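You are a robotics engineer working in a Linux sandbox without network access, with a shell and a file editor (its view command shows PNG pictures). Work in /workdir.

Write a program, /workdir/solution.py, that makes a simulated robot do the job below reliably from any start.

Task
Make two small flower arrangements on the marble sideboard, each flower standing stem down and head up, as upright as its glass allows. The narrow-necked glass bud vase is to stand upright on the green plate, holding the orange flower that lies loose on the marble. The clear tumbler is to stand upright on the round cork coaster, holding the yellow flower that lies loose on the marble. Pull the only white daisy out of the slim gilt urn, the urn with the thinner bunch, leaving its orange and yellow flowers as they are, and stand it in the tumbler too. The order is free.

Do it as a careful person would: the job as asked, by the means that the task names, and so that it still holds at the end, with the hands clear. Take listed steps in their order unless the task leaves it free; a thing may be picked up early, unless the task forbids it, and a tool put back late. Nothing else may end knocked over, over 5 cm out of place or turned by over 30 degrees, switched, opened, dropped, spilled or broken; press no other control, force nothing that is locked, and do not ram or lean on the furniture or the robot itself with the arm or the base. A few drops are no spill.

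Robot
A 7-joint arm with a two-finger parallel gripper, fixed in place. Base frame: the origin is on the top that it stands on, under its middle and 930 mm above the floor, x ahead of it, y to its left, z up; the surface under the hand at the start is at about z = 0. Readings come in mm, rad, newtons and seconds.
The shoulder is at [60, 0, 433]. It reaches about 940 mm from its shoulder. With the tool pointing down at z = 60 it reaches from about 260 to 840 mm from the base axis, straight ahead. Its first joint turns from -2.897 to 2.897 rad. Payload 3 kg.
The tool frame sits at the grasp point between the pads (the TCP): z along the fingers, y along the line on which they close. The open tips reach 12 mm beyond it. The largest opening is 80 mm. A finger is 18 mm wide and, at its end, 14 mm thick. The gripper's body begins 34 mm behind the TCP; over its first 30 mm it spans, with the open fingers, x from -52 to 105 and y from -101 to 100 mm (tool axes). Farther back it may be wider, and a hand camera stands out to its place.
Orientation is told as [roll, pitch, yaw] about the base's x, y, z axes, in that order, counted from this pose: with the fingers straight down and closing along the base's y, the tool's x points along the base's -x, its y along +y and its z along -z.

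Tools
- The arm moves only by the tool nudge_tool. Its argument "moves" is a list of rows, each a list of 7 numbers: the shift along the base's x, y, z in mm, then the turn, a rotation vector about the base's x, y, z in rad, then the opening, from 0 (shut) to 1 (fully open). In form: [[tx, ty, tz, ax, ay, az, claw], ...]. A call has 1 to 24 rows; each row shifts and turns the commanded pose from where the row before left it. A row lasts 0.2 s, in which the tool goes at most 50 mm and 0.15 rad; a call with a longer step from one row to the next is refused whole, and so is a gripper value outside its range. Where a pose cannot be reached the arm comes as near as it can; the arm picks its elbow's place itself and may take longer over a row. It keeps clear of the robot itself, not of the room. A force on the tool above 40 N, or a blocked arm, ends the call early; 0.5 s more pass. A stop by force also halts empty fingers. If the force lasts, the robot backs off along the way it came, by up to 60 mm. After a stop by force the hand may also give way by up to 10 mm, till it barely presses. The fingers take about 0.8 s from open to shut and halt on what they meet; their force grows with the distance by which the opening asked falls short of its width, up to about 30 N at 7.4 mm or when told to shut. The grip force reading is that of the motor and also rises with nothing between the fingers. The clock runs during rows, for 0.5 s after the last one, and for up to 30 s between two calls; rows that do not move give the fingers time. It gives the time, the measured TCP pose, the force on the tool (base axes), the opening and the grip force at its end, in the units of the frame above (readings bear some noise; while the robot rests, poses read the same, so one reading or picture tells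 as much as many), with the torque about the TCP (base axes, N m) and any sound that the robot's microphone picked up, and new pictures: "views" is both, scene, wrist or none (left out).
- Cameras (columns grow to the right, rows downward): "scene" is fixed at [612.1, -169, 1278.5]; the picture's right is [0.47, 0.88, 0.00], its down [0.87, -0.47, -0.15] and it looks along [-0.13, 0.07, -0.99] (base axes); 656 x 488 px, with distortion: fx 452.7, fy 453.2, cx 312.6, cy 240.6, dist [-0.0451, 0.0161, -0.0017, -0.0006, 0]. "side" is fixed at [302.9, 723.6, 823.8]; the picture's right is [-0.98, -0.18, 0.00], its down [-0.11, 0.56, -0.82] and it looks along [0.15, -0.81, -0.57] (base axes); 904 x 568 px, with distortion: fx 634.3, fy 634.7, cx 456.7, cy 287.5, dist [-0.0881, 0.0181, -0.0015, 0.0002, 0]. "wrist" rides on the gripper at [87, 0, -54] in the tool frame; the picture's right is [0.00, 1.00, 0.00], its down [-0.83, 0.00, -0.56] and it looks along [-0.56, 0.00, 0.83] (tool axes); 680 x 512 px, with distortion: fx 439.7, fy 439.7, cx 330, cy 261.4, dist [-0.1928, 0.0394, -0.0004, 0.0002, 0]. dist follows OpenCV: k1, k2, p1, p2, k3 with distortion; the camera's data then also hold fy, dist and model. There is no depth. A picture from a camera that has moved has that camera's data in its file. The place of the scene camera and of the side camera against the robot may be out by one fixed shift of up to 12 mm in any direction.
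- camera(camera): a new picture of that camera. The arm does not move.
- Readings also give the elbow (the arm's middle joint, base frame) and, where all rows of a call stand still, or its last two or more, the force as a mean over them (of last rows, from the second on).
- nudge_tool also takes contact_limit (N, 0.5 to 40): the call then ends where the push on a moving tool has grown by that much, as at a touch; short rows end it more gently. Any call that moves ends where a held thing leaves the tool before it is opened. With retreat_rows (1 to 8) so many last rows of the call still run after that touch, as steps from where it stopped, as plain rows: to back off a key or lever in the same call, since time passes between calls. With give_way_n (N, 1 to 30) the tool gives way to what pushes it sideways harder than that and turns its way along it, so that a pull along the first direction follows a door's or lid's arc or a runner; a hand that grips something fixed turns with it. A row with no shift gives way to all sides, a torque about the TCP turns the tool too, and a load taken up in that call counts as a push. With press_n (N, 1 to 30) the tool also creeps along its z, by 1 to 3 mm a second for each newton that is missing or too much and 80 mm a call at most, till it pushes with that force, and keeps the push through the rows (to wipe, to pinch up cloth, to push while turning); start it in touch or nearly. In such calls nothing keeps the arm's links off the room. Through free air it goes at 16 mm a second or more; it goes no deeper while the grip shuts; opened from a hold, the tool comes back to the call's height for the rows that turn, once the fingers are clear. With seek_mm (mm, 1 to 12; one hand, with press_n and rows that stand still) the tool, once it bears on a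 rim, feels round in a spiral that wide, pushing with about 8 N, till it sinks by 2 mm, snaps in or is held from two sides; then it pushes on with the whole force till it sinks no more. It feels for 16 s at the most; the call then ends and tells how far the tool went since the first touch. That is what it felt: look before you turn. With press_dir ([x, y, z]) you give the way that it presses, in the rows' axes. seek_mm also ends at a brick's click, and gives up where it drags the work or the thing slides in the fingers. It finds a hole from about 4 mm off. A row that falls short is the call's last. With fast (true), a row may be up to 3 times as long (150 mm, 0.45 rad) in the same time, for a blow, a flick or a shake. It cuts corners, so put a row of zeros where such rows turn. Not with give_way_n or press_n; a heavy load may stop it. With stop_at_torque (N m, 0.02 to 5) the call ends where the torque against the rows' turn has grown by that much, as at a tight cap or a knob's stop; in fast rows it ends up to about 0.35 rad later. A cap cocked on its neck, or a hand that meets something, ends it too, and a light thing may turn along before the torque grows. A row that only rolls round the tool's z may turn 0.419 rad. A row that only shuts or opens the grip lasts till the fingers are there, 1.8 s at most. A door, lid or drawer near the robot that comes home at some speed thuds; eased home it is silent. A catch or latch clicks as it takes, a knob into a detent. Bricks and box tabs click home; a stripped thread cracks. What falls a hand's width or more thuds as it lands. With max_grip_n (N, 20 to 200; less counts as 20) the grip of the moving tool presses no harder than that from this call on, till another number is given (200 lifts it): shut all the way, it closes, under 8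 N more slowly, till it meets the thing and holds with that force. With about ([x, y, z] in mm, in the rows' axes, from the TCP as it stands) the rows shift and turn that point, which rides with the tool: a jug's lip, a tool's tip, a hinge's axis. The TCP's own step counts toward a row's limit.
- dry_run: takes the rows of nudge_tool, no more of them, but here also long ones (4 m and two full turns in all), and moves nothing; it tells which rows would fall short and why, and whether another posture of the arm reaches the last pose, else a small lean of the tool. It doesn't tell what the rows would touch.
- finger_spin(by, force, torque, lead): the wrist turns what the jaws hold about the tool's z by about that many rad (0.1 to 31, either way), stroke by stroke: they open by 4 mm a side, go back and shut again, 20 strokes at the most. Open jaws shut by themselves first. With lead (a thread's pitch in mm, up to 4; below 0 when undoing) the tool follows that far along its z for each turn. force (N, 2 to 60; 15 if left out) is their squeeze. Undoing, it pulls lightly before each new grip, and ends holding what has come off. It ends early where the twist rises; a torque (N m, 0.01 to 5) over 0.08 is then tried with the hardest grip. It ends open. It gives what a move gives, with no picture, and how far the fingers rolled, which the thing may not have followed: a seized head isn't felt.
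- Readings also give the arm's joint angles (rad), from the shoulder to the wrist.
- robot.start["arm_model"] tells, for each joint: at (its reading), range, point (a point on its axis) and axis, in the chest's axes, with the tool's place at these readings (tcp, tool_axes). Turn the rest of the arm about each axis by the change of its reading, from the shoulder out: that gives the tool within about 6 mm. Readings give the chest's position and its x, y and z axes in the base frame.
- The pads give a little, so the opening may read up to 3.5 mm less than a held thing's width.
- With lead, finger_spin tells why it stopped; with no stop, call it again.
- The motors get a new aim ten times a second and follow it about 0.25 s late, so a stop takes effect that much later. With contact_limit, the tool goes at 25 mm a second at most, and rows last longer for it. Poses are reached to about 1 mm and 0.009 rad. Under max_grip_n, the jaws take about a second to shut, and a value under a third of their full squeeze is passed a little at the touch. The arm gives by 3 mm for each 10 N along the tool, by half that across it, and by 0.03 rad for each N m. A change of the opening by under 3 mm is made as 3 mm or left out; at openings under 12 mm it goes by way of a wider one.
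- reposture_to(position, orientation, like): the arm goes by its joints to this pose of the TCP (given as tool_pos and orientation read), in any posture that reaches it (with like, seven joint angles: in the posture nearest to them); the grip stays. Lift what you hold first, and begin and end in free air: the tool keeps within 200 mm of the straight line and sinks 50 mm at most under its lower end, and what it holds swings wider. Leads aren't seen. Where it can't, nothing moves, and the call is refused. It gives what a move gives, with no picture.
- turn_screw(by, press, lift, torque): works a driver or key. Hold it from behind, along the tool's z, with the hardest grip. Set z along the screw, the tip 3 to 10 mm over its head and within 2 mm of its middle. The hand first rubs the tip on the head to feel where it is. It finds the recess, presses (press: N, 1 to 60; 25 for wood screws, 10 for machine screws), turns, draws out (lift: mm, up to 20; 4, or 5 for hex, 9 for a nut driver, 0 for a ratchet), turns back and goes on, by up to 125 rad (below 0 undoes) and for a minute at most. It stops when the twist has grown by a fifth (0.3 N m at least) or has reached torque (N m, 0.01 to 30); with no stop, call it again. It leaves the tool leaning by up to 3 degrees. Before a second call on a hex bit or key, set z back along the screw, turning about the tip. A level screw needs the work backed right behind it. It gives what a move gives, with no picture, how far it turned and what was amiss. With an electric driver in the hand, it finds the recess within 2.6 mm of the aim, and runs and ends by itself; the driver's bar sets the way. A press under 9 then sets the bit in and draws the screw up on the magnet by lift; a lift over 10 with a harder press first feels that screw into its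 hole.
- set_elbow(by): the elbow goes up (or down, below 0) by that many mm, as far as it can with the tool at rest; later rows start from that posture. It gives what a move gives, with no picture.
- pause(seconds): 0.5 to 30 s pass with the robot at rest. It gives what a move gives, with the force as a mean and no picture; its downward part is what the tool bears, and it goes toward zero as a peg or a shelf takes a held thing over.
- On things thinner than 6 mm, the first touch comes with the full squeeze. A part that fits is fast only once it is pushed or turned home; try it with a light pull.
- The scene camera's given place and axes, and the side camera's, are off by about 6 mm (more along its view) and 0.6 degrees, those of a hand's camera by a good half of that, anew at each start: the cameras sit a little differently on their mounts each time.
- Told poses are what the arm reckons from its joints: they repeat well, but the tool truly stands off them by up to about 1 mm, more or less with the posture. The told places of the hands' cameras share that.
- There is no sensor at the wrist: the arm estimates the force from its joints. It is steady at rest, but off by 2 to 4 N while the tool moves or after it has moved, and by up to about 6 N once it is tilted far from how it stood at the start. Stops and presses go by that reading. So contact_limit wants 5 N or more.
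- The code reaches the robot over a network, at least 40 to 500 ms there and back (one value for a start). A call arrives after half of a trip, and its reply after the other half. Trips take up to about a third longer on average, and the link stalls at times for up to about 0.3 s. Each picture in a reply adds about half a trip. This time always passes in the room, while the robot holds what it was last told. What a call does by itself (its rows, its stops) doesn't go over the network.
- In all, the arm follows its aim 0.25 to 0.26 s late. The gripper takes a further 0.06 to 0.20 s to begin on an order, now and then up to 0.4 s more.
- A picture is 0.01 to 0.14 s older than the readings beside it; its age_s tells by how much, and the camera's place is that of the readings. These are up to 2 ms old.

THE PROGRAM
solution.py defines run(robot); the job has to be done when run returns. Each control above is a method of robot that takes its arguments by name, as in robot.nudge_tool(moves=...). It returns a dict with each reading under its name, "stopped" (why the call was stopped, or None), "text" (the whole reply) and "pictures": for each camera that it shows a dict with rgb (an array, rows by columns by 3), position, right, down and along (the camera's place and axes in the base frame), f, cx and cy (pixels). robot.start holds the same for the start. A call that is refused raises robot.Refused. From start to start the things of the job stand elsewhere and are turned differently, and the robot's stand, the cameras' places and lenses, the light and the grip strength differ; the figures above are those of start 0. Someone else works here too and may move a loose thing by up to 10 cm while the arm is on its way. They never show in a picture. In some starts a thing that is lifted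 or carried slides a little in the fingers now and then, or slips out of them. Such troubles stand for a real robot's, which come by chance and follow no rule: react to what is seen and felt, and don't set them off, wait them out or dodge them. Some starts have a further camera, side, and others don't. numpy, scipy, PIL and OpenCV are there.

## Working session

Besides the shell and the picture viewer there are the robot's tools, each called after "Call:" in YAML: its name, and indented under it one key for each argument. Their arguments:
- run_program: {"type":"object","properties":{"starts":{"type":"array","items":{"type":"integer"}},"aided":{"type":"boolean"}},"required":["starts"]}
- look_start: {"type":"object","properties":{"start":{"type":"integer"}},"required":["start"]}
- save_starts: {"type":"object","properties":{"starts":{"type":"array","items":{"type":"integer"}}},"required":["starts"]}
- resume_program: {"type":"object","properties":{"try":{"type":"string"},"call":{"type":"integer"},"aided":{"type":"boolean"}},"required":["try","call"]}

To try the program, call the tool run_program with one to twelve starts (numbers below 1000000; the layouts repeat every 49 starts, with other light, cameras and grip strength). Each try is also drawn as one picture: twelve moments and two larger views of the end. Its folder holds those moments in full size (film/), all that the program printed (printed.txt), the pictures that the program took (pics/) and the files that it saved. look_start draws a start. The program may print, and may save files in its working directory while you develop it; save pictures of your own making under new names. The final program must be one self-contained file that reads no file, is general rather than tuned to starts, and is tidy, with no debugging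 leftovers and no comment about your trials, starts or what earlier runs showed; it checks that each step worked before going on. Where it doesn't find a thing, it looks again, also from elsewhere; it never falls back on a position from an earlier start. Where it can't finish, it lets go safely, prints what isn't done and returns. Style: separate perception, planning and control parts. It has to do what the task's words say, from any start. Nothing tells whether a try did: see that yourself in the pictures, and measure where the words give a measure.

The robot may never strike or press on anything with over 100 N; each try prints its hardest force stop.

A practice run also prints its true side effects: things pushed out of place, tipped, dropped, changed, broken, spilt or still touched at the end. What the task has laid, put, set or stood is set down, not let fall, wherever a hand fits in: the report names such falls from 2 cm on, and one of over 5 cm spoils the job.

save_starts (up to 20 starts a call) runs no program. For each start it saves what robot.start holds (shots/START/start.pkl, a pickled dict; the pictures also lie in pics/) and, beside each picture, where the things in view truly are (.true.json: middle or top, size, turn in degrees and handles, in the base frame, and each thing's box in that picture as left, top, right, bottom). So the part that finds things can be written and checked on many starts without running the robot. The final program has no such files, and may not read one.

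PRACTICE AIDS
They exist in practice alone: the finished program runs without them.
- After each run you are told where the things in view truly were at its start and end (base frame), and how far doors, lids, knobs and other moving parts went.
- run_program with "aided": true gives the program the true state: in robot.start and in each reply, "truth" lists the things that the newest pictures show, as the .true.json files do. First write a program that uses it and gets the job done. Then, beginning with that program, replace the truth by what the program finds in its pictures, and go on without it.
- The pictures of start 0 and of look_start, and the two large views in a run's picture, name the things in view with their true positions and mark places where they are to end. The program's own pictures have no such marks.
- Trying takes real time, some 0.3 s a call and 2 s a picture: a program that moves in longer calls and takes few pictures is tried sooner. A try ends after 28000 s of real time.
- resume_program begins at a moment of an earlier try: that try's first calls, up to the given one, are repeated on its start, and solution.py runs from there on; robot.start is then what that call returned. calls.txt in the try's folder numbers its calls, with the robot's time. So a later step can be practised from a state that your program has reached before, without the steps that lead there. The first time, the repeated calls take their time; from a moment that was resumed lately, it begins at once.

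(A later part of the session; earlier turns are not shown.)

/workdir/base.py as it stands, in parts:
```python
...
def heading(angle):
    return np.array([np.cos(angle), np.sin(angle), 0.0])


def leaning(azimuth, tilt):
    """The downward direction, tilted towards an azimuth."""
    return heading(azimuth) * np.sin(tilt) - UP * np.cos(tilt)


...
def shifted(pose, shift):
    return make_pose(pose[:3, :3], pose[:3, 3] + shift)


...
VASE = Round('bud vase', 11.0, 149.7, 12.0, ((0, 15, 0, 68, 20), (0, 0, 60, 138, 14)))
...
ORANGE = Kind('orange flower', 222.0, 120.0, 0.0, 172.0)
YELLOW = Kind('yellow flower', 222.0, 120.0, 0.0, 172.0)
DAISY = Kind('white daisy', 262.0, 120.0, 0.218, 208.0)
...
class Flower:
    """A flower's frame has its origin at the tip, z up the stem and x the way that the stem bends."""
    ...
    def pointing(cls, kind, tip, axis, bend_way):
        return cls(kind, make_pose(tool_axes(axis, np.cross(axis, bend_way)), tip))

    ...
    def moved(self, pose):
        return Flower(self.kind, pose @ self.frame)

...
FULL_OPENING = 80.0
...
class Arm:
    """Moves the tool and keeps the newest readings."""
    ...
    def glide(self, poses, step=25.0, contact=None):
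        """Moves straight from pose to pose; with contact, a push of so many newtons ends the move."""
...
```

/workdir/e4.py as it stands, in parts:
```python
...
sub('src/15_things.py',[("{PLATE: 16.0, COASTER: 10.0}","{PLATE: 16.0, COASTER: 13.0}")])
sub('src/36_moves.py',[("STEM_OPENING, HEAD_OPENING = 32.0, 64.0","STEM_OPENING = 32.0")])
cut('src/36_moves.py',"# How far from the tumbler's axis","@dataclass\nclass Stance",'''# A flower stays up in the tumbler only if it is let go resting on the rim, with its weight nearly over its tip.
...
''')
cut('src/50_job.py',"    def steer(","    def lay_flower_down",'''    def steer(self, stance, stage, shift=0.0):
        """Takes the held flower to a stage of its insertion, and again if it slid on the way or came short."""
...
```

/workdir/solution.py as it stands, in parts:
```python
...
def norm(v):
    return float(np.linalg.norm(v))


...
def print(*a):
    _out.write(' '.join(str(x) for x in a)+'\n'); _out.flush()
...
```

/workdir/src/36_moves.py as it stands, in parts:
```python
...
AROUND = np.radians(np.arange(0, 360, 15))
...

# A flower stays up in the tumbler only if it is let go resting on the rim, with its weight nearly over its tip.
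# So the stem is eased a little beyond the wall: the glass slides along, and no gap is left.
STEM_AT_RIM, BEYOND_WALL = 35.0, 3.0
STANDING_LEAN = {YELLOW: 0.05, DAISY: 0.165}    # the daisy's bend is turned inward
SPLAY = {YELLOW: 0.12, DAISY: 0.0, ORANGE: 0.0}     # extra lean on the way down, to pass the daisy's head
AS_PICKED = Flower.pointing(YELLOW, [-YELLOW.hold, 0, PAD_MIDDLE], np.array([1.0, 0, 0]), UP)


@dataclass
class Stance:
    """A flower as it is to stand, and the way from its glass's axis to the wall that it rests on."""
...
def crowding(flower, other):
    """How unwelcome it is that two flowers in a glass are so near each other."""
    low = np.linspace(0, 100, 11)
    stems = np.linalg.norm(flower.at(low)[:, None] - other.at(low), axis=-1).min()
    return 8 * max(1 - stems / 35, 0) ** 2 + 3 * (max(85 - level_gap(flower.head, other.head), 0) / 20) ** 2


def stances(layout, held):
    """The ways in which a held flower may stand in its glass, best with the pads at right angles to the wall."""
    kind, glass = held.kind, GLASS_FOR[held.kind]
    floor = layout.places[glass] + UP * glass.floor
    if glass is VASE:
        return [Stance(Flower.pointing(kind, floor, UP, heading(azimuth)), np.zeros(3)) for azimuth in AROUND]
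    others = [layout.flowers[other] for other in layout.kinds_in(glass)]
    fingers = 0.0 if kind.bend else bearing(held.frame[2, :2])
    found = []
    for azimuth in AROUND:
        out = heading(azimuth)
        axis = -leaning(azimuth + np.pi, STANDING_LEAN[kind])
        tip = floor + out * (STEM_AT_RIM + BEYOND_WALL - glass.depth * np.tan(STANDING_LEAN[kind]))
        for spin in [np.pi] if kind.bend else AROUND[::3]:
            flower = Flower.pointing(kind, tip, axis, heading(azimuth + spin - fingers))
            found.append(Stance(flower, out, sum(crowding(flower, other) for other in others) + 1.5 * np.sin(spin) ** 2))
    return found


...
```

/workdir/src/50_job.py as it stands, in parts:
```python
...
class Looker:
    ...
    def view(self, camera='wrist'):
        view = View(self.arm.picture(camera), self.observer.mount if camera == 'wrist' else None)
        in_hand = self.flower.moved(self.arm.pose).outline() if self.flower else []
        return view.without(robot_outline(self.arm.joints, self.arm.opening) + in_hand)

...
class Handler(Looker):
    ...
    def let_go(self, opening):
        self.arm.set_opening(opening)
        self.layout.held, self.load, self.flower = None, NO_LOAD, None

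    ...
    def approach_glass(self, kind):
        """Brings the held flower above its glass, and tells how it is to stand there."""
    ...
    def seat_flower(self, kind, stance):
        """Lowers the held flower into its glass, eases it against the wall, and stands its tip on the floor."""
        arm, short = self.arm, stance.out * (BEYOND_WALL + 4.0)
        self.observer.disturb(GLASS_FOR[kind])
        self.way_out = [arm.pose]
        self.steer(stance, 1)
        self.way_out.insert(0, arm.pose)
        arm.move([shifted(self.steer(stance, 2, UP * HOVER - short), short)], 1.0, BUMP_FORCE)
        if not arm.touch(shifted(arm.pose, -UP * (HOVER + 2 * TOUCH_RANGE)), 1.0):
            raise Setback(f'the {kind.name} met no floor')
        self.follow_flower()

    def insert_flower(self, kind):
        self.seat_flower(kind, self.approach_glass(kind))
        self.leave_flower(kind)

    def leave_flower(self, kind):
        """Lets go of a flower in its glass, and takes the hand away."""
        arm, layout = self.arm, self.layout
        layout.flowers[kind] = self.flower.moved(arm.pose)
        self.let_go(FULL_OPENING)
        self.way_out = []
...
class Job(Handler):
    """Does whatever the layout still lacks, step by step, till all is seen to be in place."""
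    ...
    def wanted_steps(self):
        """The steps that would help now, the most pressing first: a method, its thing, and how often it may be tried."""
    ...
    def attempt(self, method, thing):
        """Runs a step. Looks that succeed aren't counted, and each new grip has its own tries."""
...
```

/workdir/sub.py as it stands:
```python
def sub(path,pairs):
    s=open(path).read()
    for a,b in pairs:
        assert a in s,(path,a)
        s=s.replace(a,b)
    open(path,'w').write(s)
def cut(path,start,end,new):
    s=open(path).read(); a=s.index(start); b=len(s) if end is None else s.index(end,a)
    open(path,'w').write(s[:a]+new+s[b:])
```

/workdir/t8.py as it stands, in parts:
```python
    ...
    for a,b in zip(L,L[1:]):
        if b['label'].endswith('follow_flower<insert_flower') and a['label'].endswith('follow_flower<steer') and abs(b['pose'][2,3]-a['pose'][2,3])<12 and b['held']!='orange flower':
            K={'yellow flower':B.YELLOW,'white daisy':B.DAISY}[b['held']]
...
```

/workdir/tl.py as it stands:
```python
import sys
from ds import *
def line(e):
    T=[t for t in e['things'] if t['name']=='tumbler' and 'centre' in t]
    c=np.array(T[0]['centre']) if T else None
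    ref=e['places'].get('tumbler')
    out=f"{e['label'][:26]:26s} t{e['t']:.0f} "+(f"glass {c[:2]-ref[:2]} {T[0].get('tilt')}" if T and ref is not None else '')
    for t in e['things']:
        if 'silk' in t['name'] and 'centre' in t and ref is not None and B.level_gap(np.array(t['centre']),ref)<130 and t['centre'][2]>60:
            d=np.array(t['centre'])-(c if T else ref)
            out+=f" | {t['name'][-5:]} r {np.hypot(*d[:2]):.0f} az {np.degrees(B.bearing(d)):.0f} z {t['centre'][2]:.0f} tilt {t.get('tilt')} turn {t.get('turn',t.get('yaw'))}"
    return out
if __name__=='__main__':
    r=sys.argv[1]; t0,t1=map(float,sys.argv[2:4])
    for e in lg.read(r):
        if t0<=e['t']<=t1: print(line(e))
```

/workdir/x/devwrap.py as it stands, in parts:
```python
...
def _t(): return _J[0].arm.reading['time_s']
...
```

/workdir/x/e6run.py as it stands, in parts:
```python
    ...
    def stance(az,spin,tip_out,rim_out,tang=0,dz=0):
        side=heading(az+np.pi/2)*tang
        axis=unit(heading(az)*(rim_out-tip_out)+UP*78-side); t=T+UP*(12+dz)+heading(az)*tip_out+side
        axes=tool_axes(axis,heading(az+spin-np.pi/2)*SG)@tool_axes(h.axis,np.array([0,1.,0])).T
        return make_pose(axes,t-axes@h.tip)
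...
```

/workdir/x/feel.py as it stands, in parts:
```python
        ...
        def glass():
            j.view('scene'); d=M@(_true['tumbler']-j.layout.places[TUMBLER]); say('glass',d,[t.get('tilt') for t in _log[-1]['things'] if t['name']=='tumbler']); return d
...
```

```bash
cd /workdir && for s in 3 4 7 8 9; do echo == $s; python tl.py runs/027_start$s 150 335 | sed 's/ turn [-0-9.A-Za-z]*//g' | grep -E "seat_flow|steer|<locate" | cut -c1-150 | sed 's/follow_flower<//; s/  */ /g' | head -13; done; head -3 runs/027_start0/calls.txt | cut -c1-200
```

```text
== 3
24 look<locate t159 glass [ 0.3 -0.3] 0 | daisy r 67 az 33 z 274 tilt 54
27 steer t175 glass [ 0.3 -0.4] 0 | daisy r 9 az 41 z 169 tilt 9
28 steer t177 glass [ 0.3 -0.4] 0 | daisy r 12 az 35 z 160 tilt 9
29 seat_flow t182 glass [5.3 2.6] 0 | daisy r 14 az 36 z 154 tilt 9
30 look<locate t199 glass [5.3 2.6] 0 | daisy r 12 az 42 z 155 tilt 9
31 look<locate t206 glass [0.4 0.1] 0 | daisy r 12 az 42 z 155 tilt 9
36 look<locate t244 glass [0.1 0.2] 0 | daisy r 12 az 42 z 155 tilt 9 | igold r 46 az 30 z 387 tilt 105
39 steer t265 glass [0.3 0.2] 0 | daisy r 12 az 42 z 155 tilt 9 | igold r 33 az 164 z 146 tilt 10
40 steer t269 glass [0.3 0.2] 0 | daisy r 12 az 42 z 155 tilt 9 | igold r 33 az 164 z 137 tilt 3
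41 seat_flow t275 glass [-2.7 0.2] 0 | daisy r 86 az -56 z 107 tilt 46 | igold r 36 az 164 z 131 tilt 3
42 look<locate t288 glass [-2.7 0.2] 0 | daisy r 86 az -56 z 107 tilt 46
43 look<locate t295 glass [-0.9 -0.8] 0 | daisy r 86 az -56 z 107 tilt 46
49 look<locate t330 glass [-0.5 -0.5] 0 | daisy r 86 az -56 z 107 tilt 46
== 4
26 look<locate t178 glass [-0.7 -0.9] 0 | daisy r 124 az 141 z 237 tilt 40 | daisy r 98 az 24 z 253 tilt 1 | daisy r 125 az -20 z 287 tilt
29 steer t195 glass [-0.9 -0.8] 0 | daisy r 9 az 144 z 169 tilt 9 | daisy r 98 az 24 z 253 tilt 1 | daisy r 125 az -20 z 287 tilt 1
30 steer t198 glass [-0.9 -0.8] 0 | daisy r 12 az 149 z 159 tilt 9 | daisy r 98 az 24 z 253 tilt 1 | daisy r 125 az -20 z 287 tilt 1
31 seat_flow t205 glass [-4.9 2.2] 1 | daisy r 14 az 150 z 155 tilt 9 | daisy r 101 az 21 z 253 tilt 1 | daisy r 130 az -20 z 287 tilt 
32 look<locate t220 glass [-3.9 2.2] 0 | daisy r 13 az 153 z 155 tilt 9 | daisy r 100 az 22 z 253 tilt 1
33 look<locate t226 glass [-2.2 0.6] 0 | daisy r 13 az 153 z 155 tilt 9 | daisy r 129 az -20 z 287 tilt 1 | daisy r 100 az 22 z 253 tilt 
38 look<locate t266 glass [-0.6 0.5] 0 | daisy r 13 az 153 z 155 tilt 9 | daisy r 100 az 22 z 253 tilt 1 | daisy r 129 az -20 z 287 tilt 
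39 look<locate t278 glass [-0.6 0.5] 0 | daisy r 13 az 153 z 155 tilt 9 | daisy r 100 az 22 z 253 tilt 1
42 steer t303 glass [-0. 0.2] 0 | daisy r 13 az 153 z 155 tilt 9 | igold r 34 az -104 z 146 tilt 10 | daisy r 100 az 22 z 253 tilt
43 steer t307 glass [-0. 0.2] 0 | daisy r 13 az 153 z 155 tilt 9 | igold r 33 az -104 z 137 tilt 4 | daisy r 100 az 22 z 253 tilt 
44 seat_flow t314 glass [-1. -2.8] 0 | daisy r 52 az -161 z 135 tilt 20 | igold r 37 az -104 z 131 tilt 3 | daisy r 102 az 23 z 253 til
45 look<locate t334 glass [-1. -2.8] 0 | daisy r 76 az -175 z 108 tilt 37 | igold r 35 az -105 z 132 tilt 3 | daisy r 102 az 23 z 253 til
== 7
27 steer t162 glass [-0. 0.2] 0 | daisy r 1 az 45 z 175 tilt 14
28 steer t164 glass [-0. 0.2] 0 | daisy r 3 az 45 z 165 tilt 14
29 steer t165 glass [-0. 0.2] 0 | daisy r 4 az 27 z 164 tilt 13
30 seat_flow t172 glass [-0. 0.2] 0 | daisy r 10 az 17 z 154 tilt 14
31 look<locate t187 glass [-0. 0.2] 0
32 look<locate t195 glass [0.3 0.7] 0
38 look<locate t230 glass [0.4 0.6] 0
39 look<locate t236 glass [0.2 0.6] 0
== 8
24 look<locate t184 glass [0.3 0.1] 0 | daisy r 71 az -27 z 277 tilt 58
27 steer t202 glass [0.3 0. ] 0 | daisy r 10 az 90 z 259 tilt 9
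28 steer t210 glass [0.3 0. ] 0 | daisy r 9 az 90 z 170 tilt 9
29 steer t213 glass [0.3 0. ] 0 | daisy r 12 az 81 z 160 tilt 9
30 seat_flow t219 glass [2.3 4. ] 1 | daisy r 15 az 90 z 155 tilt 9
31 look<locate t236 glass [2.3 3. ] 0 | daisy r 14 az 94 z 155 tilt 10
32 look<locate t244 glass [0.2 0.2] 0 | daisy r 14 az 94 z 155 tilt 10
37 look<locate t284 glass [ 0.3 -0.2] 0 | daisy r 14 az 94 z 155 tilt 10
40 steer t307 glass [ 0.4 -0.3] 0 | daisy r 14 az 94 z 155 tilt 10 | igold r 34 az -165 z 145 tilt 10
41 steer t311 glass [ 0.4 -0.3] 0 | daisy r 14 az 94 z 155 tilt 10 | igold r 32 az -166 z 137 tilt 3
42 seat_flow t318 glass [-2.6 -1.3] 0 | daisy r 14 az 86 z 156 tilt 10 | igold r 36 az -164 z 131 tilt 3
== 9
24 look<locate t176 glass [-0.1 -0.8] 0 | daisy r 73 az -56 z 277 tilt 59
27 steer t194 glass [-0.1 -0.6] 0 | daisy r 7 az 45 z 168 tilt 10
28 steer t197 glass [-0.1 -0.6] 0 | daisy r 10 az 24 z 159 tilt 10
29 steer t199 glass [-0.1 -0.6] 0 | daisy r 9 az 32 z 159 tilt 10
30 seat_flow t205 glass [1.9 0.4] 0 | daisy r 14 az 25 z 155 tilt 10
31 look<locate t223 glass [1.9 0.4] 0 | daisy r 13 az 23 z 155 tilt 10
32 look<locate t231 glass [1.1 0.1] 0 | daisy r 13 az 23 z 155 tilt 10
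37 look<locate t265 glass [1.2 0.1] 0 | daisy r 13 az 23 z 155 tilt 10
40 steer t289 glass [1.2 0.2] 0 | daisy r 13 az 23 z 155 tilt 10 | igold r 34 az 152 z 146 tilt 10
41 steer t294 glass [1.2 0.2] 0 | daisy r 13 az 23 z 155 tilt 10 | igold r 33 az 151 z 137 tilt 3
42 seat_flow t300 glass [-1.8 1.2] 0 | daisy r 15 az 28 z 156 tilt 11 | igold r 36 az 152 z 131 tilt 3
43 look<locate t317 glass [-0.8 1.2] 0 | daisy r 15 az 28 z 156 tilt 12 | igold r 36 az 153 z 132 tilt 3
44 look<locate t324 glass [ 1.2 -0.1] 0 | daisy r 15 az 28 z 156 tilt 12 | igold r 36 az 153 z 132 tilt 3
1 0.9 s nudge_tool
2 3.0 s nudge_tool
3 4.3 s reposture_to
```

```bash
cd /workdir && for p in "0 270 277" "3 268 276" "4 306 315"; do set -- $p; echo == $1; awk -v a=$2 -v b=$3 '$2>=a && $2<=b' runs/027_start$1/calls.txt; done
cat > x/pushtest.py <<'EOF'
import numpy as np
def run(robot):
    def show(tag):
        r=robot.nudge_tool(moves=[[0,0,0,0,0,0,0]]*1,views='scene')
        t=r['truth']; t=t['things'] if isinstance(t,dict) else t
        g=[x for x in t if x['name']=='tumbler' and 'centre' in x]
        print(tag,round(r['time_s'],1),[(x['name'][-5:],x['centre'],x.get('tilt')) for x in t if 'centre' in x and (x['name'] in('tumbler','silk daisy') or x['name'].startswith('spare') and x['centre'][2]>60)],r['ft_force'])
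        return t
    t=show('start')
    g=np.array([x for x in t if x['name']=='tumbler' and 'centre' in x][0]['centre'],float)
    y=np.array([x for x in t if x['name'].startswith('spare') and 'centre' in x and x['centre'][2]>60][0]['centre'],float)
    out=(y-g)*[1,1,0]; out/=np.linalg.norm(out)
    robot.nudge_tool(moves=[[*out,0,0,0,0]]*7,contact_limit=9); show('pushed')
    robot.pause(seconds=3); show('waited')
    r=robot.nudge_tool(moves=[[0,0,-1,0,0,0,0]]*18,contact_limit=6); print(r['stopped'],r['ft_force']); show('touched')
    robot.pause(seconds=3); show('waited')
EOF
cp x/pushtest.py solution.py
```

```text
== 0
141 270.6 s nudge_tool
142 273.1 s nudge_tool
143 275.5 s nudge_tool
144 276.4 s nudge_tool
== 3
143 268.2 s nudge_tool
144 269.1 s nudge_tool
145 271.5 s nudge_tool
146 274.0 s nudge_tool
147 274.9 s nudge_tool
== 4
154 306.4 s nudge_tool
155 307.4 s nudge_tool
156 310.1 s nudge_tool
157 313.0 s nudge_tool
158 314.0 s nudge_tool
```

Call:
resume_program:
  try: "027_start0"
  call: 141
  aided: true

```text
start 0: the program ran to its end; ended at 287 s after 9 calls; force stops 0; side effects: spare flower is still touched; picture: runs/028_start0/film.png
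truly, at the start (base frame, mm): spare silk marigold middle [480.0, 34.0, 13.0], turned 180.0 degrees; bud vase top [465.0, -167.0, 12.0], turned -162.0 degrees; bud vase middle [465.0, -167.0, 75.0], turned -162.0 degrees; side plate top [643.0, 84.0, 6.0], turned -171.0 degrees; tumbler middle [896.0, -172.0, 46.0], turned -65.0 degrees; coaster top [660.0, -156.0, 6.0], turned -75.0 degrees; silk daisy middle [238.0, -185.0, 319.0], turned -180.0 degrees; tumbler top [896.0, -172.0, 12.0], turned -65.0 degrees; spare silk marigold middle [360.0, 34.0, 13.0], turned 180.0 degrees; silk marigold middle [277.0, -307.0, 288.0], turned 180.0 degrees; silk marigold middle [331.0, -282.0, 285.0], turned 180.0 degrees; silk marigold middle [353.0, -243.0, 282.0], turned -180.0 degrees; silk marigold middle [218.0, -284.0, 283.0], turned -180.0 degrees; silk marigold middle [343.0, -176.0, 288.0], turned 180.0 degrees; silk marigold middle [192.0, -252.0, 281.0], turned 180.0 degrees; silk marigold middle [320.0, -301.0, 250.0], turned 180.0 degrees
truly, at the end (base frame, mm): spare silk marigold middle [480.0, 34.0, 13.0], turned 180.0 degrees; bud vase top [644.0, 84.0, 18.0], turned -162.0 degrees; bud vase middle [644.0, 84.0, 81.0], turned -162.0 degrees; side plate top [643.0, 84.0, 6.0], turned -171.0 degrees; tumbler middle [657.0, -154.0, 52.0], turned -95.0 degrees; coaster top [660.0, -155.0, 6.0], turned -75.0 degrees; silk daisy middle [675.0, -78.0, 105.0], turned 120.0 degrees; tumbler top [657.0, -154.0, 18.0], turned -95.0 degrees; spare silk marigold middle [620.0, -154.0, 131.0], turned 44.0 degrees; coaster middle [660.0, -155.0, 3.0], turned -75.0 degrees; silk marigold middle [350.0, -166.0, 251.0], turned 180.0 degrees; silk marigold middle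 [353.0, -211.0, 251.0], turned -180.0 degrees; side plate middle [643.0, 84.0, 10.0], turned -171.0 degrees; silk marigold middle [349.0, -269.0, 254.0], turned -180.0 degrees; silk marigold middle [343.0, -176.0, 288.0], turned 180.0 degrees; silk marigold middle [353.0, -243.0, 282.0], turned -180.0 degrees
truly, parts that move: drawer key turns from 0 (shut) to 90 (open) degrees: -0 at the start, -0 to -0 on the way, -0 at the end; silver drawer slides from 0 (shut) to 400 (open) mm: 0 at the start, 0 to 0 on the way, 0 at the end; silver drawer ring turns from 0 (shut) to 120 (open) degrees: 0 at the start, 0 to 0 on the way, 0 at the end
start 271.2 [('mbler', [660.0, -154.0, 52.0], 0), ('daisy', [668.0, -139.0, 156.0], 13), ('igold', [627.0, -154.0, 137.0], 3)] [-0.4, 0.1, -2.0]
pushed 274.4 [('mbler', [658.0, -154.0, 52.0], 0), ('daisy', [666.0, -124.0, 141.0], 39), ('igold', [620.0, -154.0, 136.0], 3)] [-1.5, 1.4, -1.0]
waited 279.1 [('mbler', [657.0, -154.0, 52.0], 0), ('daisy', [676.0, -78.0, 105.0], 41), ('igold', [620.0, -154.0, 136.0], 3)] [-1.8, 1.4, -0.8]
stopped in row 9: the force on the tool changed by as much as was asked; the commanded pose now lies on the row's line, as far along as the tool got [-0.3, 0.9, 2.1]
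touched 282.6 [('mbler', [657.0, -154.0, 52.0], 0), ('daisy', [675.0, -78.0, 104.0], 41), ('igold', [620.0, -154.0, 131.0], 3)] [-0.4, 1.0, 2.3]
waited 287.3 [('mbler', [657.0, -154.0, 52.0], 0), ('daisy', [675.0, -78.0, 105.0], 41), ('igold', [620.0, -154.0, 131.0], 3)] [-0.3, 1.0, 2.2]
```

Call:
resume_program:
  try: "027_start3"
  call: 144
  aided: true

```text
start 3: the program ran to its end; ended at 285 s after 9 calls; force stops 0; side effects: urn right flower is still touched; spare flower is still touched; picture: runs/029_start3/film.png
truly, at the start (base frame, mm): spare silk marigold middle [380.0, -16.0, 13.0], turned 180.0 degrees; bud vase middle [331.0, -206.0, 75.0], turned 82.0 degrees; side plate top [704.0, 35.0, 6.0], turned -15.0 degrees; tumbler middle [846.0, -238.0, 46.0], turned 128.0 degrees; coaster top [474.0, -234.0, 6.0], turned -150.0 degrees; silk daisy middle [138.0, -235.0, 319.0], turned -180.0 degrees; tumbler top [846.0, -238.0, 12.0], turned 128.0 degrees; spare silk marigold middle [260.0, -16.0, 13.0], turned 180.0 degrees; silk marigold middle [243.0, -226.0, 288.0], turned 180.0 degrees; silk marigold middle [223.0, -192.0, 289.0], turned -180.0 degrees; silk marigold middle [253.0, -293.0, 282.0], turned -180.0 degrees; silk marigold middle [250.0, -216.0, 251.0], turned 180.0 degrees; silk marigold middle [253.0, -261.0, 251.0], turned -180.0 degrees; silk marigold middle [150.0, -178.0, 278.0], turned 180.0 degrees; silk marigold middle [231.0, -332.0, 285.0], turned 180.0 degrees; silk marigold middle [176.0, -180.0, 251.0], turned 180.0 degrees
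truly, at the end (base frame, mm): spare silk marigold middle [380.0, -16.0, 13.0], turned 180.0 degrees; bud vase top [703.0, 34.0, 18.0], turned 132.0 degrees; bud vase middle [703.0, 34.0, 81.0], turned 132.0 degrees; side plate top [704.0, 35.0, 6.0], turned -15.0 degrees; tumbler middle [476.0, -231.0, 52.0], turned 51.0 degrees; coaster top [474.0, -234.0, 6.0], turned -150.0 degrees; silk daisy middle [479.0, -175.0, 127.0], turned 140.0 degrees; tumbler top [476.0, -231.0, 18.0], turned 51.0 degrees; spare silk marigold middle [441.0, -220.0, 131.0], turned 19.0 degrees; coaster middle [474.0, -234.0, 3.0], turned -150.0 degrees; silk marigold middle [253.0, -261.0, 251.0], turned -180.0 degrees; silk marigold middle [250.0, -216.0, 251.0], turned 180.0 degrees; silk marigold middle [249.0, -319.0, 254.0], turned -180.0 degrees; silk marigold middle [243.0, -226.0, 288.0], turned 180.0 degrees; silk marigold middle [253.0, -293.0, 282.0], turned -180.0 degrees; slim gilt urn middle [172.0, -265.0, 134.0], turned 180.0 degrees
truly, parts that move: drawer key turns from 0 (shut) to 90 (open) degrees: -0 at the start, -0 to -0 on the way, -0 at the end; silver drawer slides from 0 (shut) to 400 (open) mm: 0 at the start, 0 to 0 on the way, 0 at the end; silver drawer ring turns from 0 (shut) to 120 (open) degrees: 0 at the start, 0 to 0 on the way, 0 at the end
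start 269.7 [('mbler', [479.0, -231.0, 52.0], 0), ('daisy', [488.0, -223.0, 155.0], 9), ('igold', [448.0, -222.0, 137.0], 3)] [-2.1, 0.9, -2.9]
pushed 272.7 [('mbler', [477.0, -230.0, 52.0], 0), ('daisy', [485.0, -221.0, 155.0], 9), ('igold', [441.0, -220.0, 137.0], 3)] [-0.3, 1.6, -2.1]
waited 277.2 [('mbler', [476.0, -230.0, 52.0], 0), ('daisy', [477.0, -177.0, 129.0], 24), ('igold', [441.0, -220.0, 137.0], 3)] [-0.7, 1.7, -2.0]
stopped in row 9: the force on the tool changed by as much as was asked; the commanded pose now lies on the row's line, as far along as the tool got [-0.2, 2.4, -1.1]
touched 280.6 [('mbler', [476.0, -230.0, 52.0], 0), ('daisy', [479.0, -175.0, 127.0], 25), ('igold', [441.0, -220.0, 131.0], 3)] [0.1, 2.5, -0.9]
waited 285.2 [('mbler', [476.0, -231.0, 52.0], 0), ('daisy', [479.0, -175.0, 127.0], 25), ('igold', [441.0, -220.0, 131.0], 3)] [-0.2, 2.4, -1.1]
```

Call:
resume_program:
  try: "027_start4"
  call: 155
  aided: true

```text
start 4: the program ran to its end; ended at 327 s after 9 calls; force stops 0; side effects: urn right flower is still touched; spare flower is still touched; picture: runs/030_start4/film.png
truly, at the start (base frame, mm): spare silk marigold middle [380.0, -16.0, 13.0], turned 180.0 degrees; bud vase top [341.0, -200.0, 12.0], turned 145.0 degrees; bud vase middle [341.0, -200.0, 75.0], turned 145.0 degrees; side plate top [629.0, 14.0, 6.0], turned 80.0 degrees; tumbler middle [851.0, -24.0, 46.0], turned -92.0 degrees; coaster top [820.0, -184.0, 6.0], turned 4.0 degrees; silk daisy middle [138.0, -235.0, 319.0], turned -180.0 degrees; tumbler top [851.0, -24.0, 12.0], turned -92.0 degrees; spare silk marigold middle [260.0, -16.0, 13.0], turned 180.0 degrees; silk marigold middle [223.0, -192.0, 289.0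], turned -180.0 degrees; silk marigold middle [243.0, -226.0, 288.0], turned 180.0 degrees; silk marigold middle [250.0, -216.0, 251.0], turned 180.0 degrees; silk marigold middle [253.0, -293.0, 282.0], turned -180.0 degrees; silk marigold middle [150.0, -178.0, 278.0], turned 180.0 degrees; silk marigold middle [253.0, -261.0, 251.0], turned -180.0 degrees; silk marigold middle [176.0, -180.0, 251.0], turned 180.0 degrees
truly, at the end (base frame, mm): spare silk marigold middle [380.0, -16.0, 13.0], turned 180.0 degrees; bud vase top [631.0, 15.0, 18.0], turned 34.0 degrees; bud vase middle [631.0, 15.0, 81.0], turned 34.0 degrees; side plate top [629.0, 14.0, 6.0], turned 80.0 degrees; tumbler middle [819.0, -186.0, 52.0], turned -93.0 degrees; coaster top [819.0, -185.0, 6.0], turned 5.0 degrees; silk daisy middle [771.0, -206.0, 134.0], turned -104.0 degrees; tumbler top [819.0, -186.0, 18.0], turned -93.0 degrees; spare silk marigold middle [808.0, -221.0, 131.0], turned 113.0 degrees; silk marigold middle [915.0, -216.0, 254.0], turned 180.0 degrees; silk daisy middle [912.0, -145.0, 253.0], turned -180.0 degrees; silk marigold middle [946.0, -251.0, 253.0], turned -180.0 degrees; coaster middle [819.0, -185.0, 3.0], turned 5.0 degrees; silk marigold middle [922.0, -187.0, 292.0], turned 180.0 degrees; silk marigold middle [919.0, -88.0, 251.0], turned -180.0 degrees; silk marigold middle [908.0, -109.0, 275.0], turned -180.0 degrees
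truly, parts that move: drawer key turns from 0 (shut) to 90 (open) degrees: -0 at the start, -0 to -0 on the way, -0 at the end; silver drawer slides from 0 (shut) to 400 (open) mm: 0 at the start, 0 to 0 on the way, 0 at the end; silver drawer ring turns from 0 (shut) to 120 (open) degrees: 0 at the start, 0 to 0 on the way, 0 at the end
start 309.6 [('mbler', [819.0, -182.0, 52.0], 0), ('daisy', [807.0, -176.0, 155.0], 9), ('igold', [810.0, -214.0, 137.0], 3), ('daisy', [912.0, -145.0, 253.0], 1)] [-0.5, -3.6, -2.7]
pushed 313.0 [('mbler', [818.0, -185.0, 52.0], 0), ('daisy', [770.0, -201.0, 136.0], 20), ('igold', [808.0, -221.0, 137.0], 3), ('daisy', [912.0, -145.0, 253.0], 1)] [-0.1, -2.6, -2.9]
waited 317.9 [('mbler', [818.0, -186.0, 52.0], 0), ('daisy', [770.0, -202.0, 135.0], 19), ('igold', [808.0, -221.0, 137.0], 3), ('daisy', [912.0, -145.0, 253.0], 1)] [-0.4, -3.1, -2.6]
stopped in row 9: the force on the tool changed by as much as was asked; the commanded pose now lies on the row's line, as far along as the tool got [-1.7, -3.0, -0.1]
touched 321.6 [('mbler', [818.0, -186.0, 52.0], 0), ('daisy', [771.0, -206.0, 134.0], 20), ('igold', [808.0, -221.0, 131.0], 3), ('daisy', [912.0, -145.0, 253.0], 1)] [-1.6, -3.0, -0.2]
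waited 326.5 [('mbler', [819.0, -186.0, 52.0], 0), ('daisy', [771.0, -206.0, 134.0], 20), ('igold', [808.0, -221.0, 131.0], 3), ('daisy', [912.0, -145.0, 253.0], 1)] [-1.7, -3.2, 0.0]
```

```bash
cd /workdir && python - <<'EOF'
from sub import *
cut('src/36_moves.py','# A flower stays up in the tumbler only','SPLAY = {','''# A flower stays up in the tumbler only if it is let go resting on the rim, with its weight nearly over its tip.
# The daisy, with its bend turned inward, is pressed a little beyond the wall: the glass slides along, and no gap is left.
# That would shake a standing flower down, so the yellow one sinks onto the rim between loosened fingers.
TIP_RADIUS = {DAISY: 24.8, YELLOW: 29.5}
HELD_LEAN = {DAISY: 0.165, YELLOW: 0.035}
LAST_STRETCH = {DAISY: 7.0, YELLOW: 3.0, ORANGE: 0.0}   # of the way to the wall, which is gone slowly
LOOSE_OPENING, EASING = 9.5, 8.0
''')
sub('src/36_moves.py',[
('''    """The ways in which a held flower may stand in its glass, best with the pads at right angles to the wall."""''',
 '''    """The ways in which a held flower may stand in its glass."""'''),
('''        axis = -leaning(azimuth + np.pi, STANDING_LEAN[kind])
        tip = floor + out * (STEM_AT_RIM + BEYOND_WALL - glass.depth * np.tan(STANDING_LEAN[kind]))
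        for spin in [np.pi] if kind.bend else AROUND[::3]:
            flower = Flower.pointing(kind, tip, axis, heading(azimuth + spin - fingers))
            found.append(Stance(flower, out, sum(crowding(flower, other) for other in others) + 1.5 * np.sin(spin) ** 2))
''','''        tip, axis = floor + out * TIP_RADIUS[kind], -leaning(azimuth + np.pi, HELD_LEAN[kind])
        for spin in np.radians([180] if kind is DAISY else [90, 70, 110, -90, -70, -110]):
            flower = Flower.pointing(kind, tip, axis, heading(azimuth + spin - fingers))
            askew = 0.0 if kind is DAISY else 4 * np.cos(spin) ** 2
            found.append(Stance(flower, out, askew + sum(crowding(flower, other) for other in others)))
'''),
])
sub('src/50_job.py',[
('stance.out * (BEYOND_WALL + 4.0)','stance.out * LAST_STRETCH[kind]'),
('''        self.seat_flower(kind, self.approach_glass(kind))
        self.leave_flower(kind)

    def leave_flower(self, kind):
        """Lets go of a flower in its glass, and takes the hand away."""
        arm, layout = self.arm, self.layout
        layout.flowers[kind] = self.flower.moved(arm.pose)
''','''        stance = self.approach_glass(kind)
        self.seat_flower(kind, stance)
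        self.leave_flower(kind, stance)

    def leave_flower(self, kind, stance):
        """Lets go of a flower in its glass, and takes the hand away."""
        arm, layout = self.arm, self.layout
        layout.flowers[kind] = self.flower.moved(arm.pose)
        if kind is YELLOW:
            self.let_go(LOOSE_OPENING)
            arm.glide([shifted(arm.pose, stance.out * EASING)], 1.0)
'''),
])
EOF
cat > x/tum.py <<'EOF'

# ---- experiment: only the tumbler's arrangement, first attempt ----
_so=Arm.set_opening
def _set(self,o):
    was=self.asked_opening
    if was==LOOSE_OPENING: _J[0].view('scene')
    _so(self,o)
    if o==LOOSE_OPENING or (was in(0,LOOSE_OPENING) and o==FULL_OPENING): _J[0].view('scene')
Arm.set_opening=_set
def run(robot):
    j=Job(robot); n=0
    try:
        for _ in range(16):
            steps=[s for s in j.wanted_steps() if s[1] not in (VASE,ORANGE) and (j.tries+j.tries_with_grip)[s[0],s[1]]<s[2]]
            if not steps: break
            m,t,_=steps[0]
            if m==j.pick_flower and n>=2: break
            n+=m==j.pick_flower
            j.attempt(m,t)
        j.view('scene')
    except Exception: print(traceback.format_exc())
    finally: print('END t',_t()); pickle.dump(_log,open('log.pkl','wb'))
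EOF
./build.sh x/tum.py && cat t15.py | head -40 && timeout 500 python t15.py runs/027_start{0,3,4,7,8,9}
```

```text
from ds import *
import sys
for r in sys.argv[1:]:
    L=lg.read(r); e=[e for e in L if e['held']=='white daisy' and e['flower'] is not None][2]
    lay=layout_of(e); lay.flowers.pop(B.YELLOW,None); held=B.Flower(B.DAISY,e['flower']); t=time.time()
    p=B.plan_insertion(lay,held,e['joints']); c=lay.places[B.TUMBLER]; a0=B.bearing(c)
    print(r[5:],c,'out of marble %.0f'%np.degrees(B.wrap(B.bearing(lay.marble.outward)-a0)),'t %.1f'%(time.time()-t),p and 'daisy cost %.1f az %.0f'%(p.cost,np.degrees(B.wrap(B.bearing(p.note.out)-a0))),end=' ')
    if p:
        lay.flowers[B.DAISY]=p.note.flower; q=B.plan_insertion(lay,B.AS_PICKED,p.joints)
        print(q and 'yellow cost %.1f az %.0f fing %.0f'%(q.cost,np.degrees(B.wrap(B.bearing(q.note.out)-a0)),np.degrees(B.wrap(B.bearing(q.poses[-1][:3,2])-B.bearing(q.note.out)))))
027_start0 [ 658.7 -157.6    6. ] out of marble 104 t 1.3 daisy cost 8.3 az 73 yellow cost 9.7 az -137 fing 110
027_start3 [ 473.7 -233.6    6. ] out of marble 116 t 1.2 daisy cost 6.2 az 56 yellow cost 9.4 az -154 fing 110
027_start4 [ 822.9 -184.2    6. ] out of marble 103 t 0.8 daisy cost 22.6 az -152 None
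027_start7 [ 329.  -618.2    6. ] out of marble 107 t 0.7 daisy cost 4.3 az 77 yellow cost 7.7 az -133 fing 110
027_start8 [ 696.7 -193.     6. ] out of marble 106 t 4.2 daisy cost 5.5 az 75 yellow cost 6.9 az -120 fing 110
027_start9 [ 360.1 -596.4    6. ] out of marble 104 t 2.2 daisy cost 5.2 az 74 yellow cost 7.4 az -136 fing 110
```

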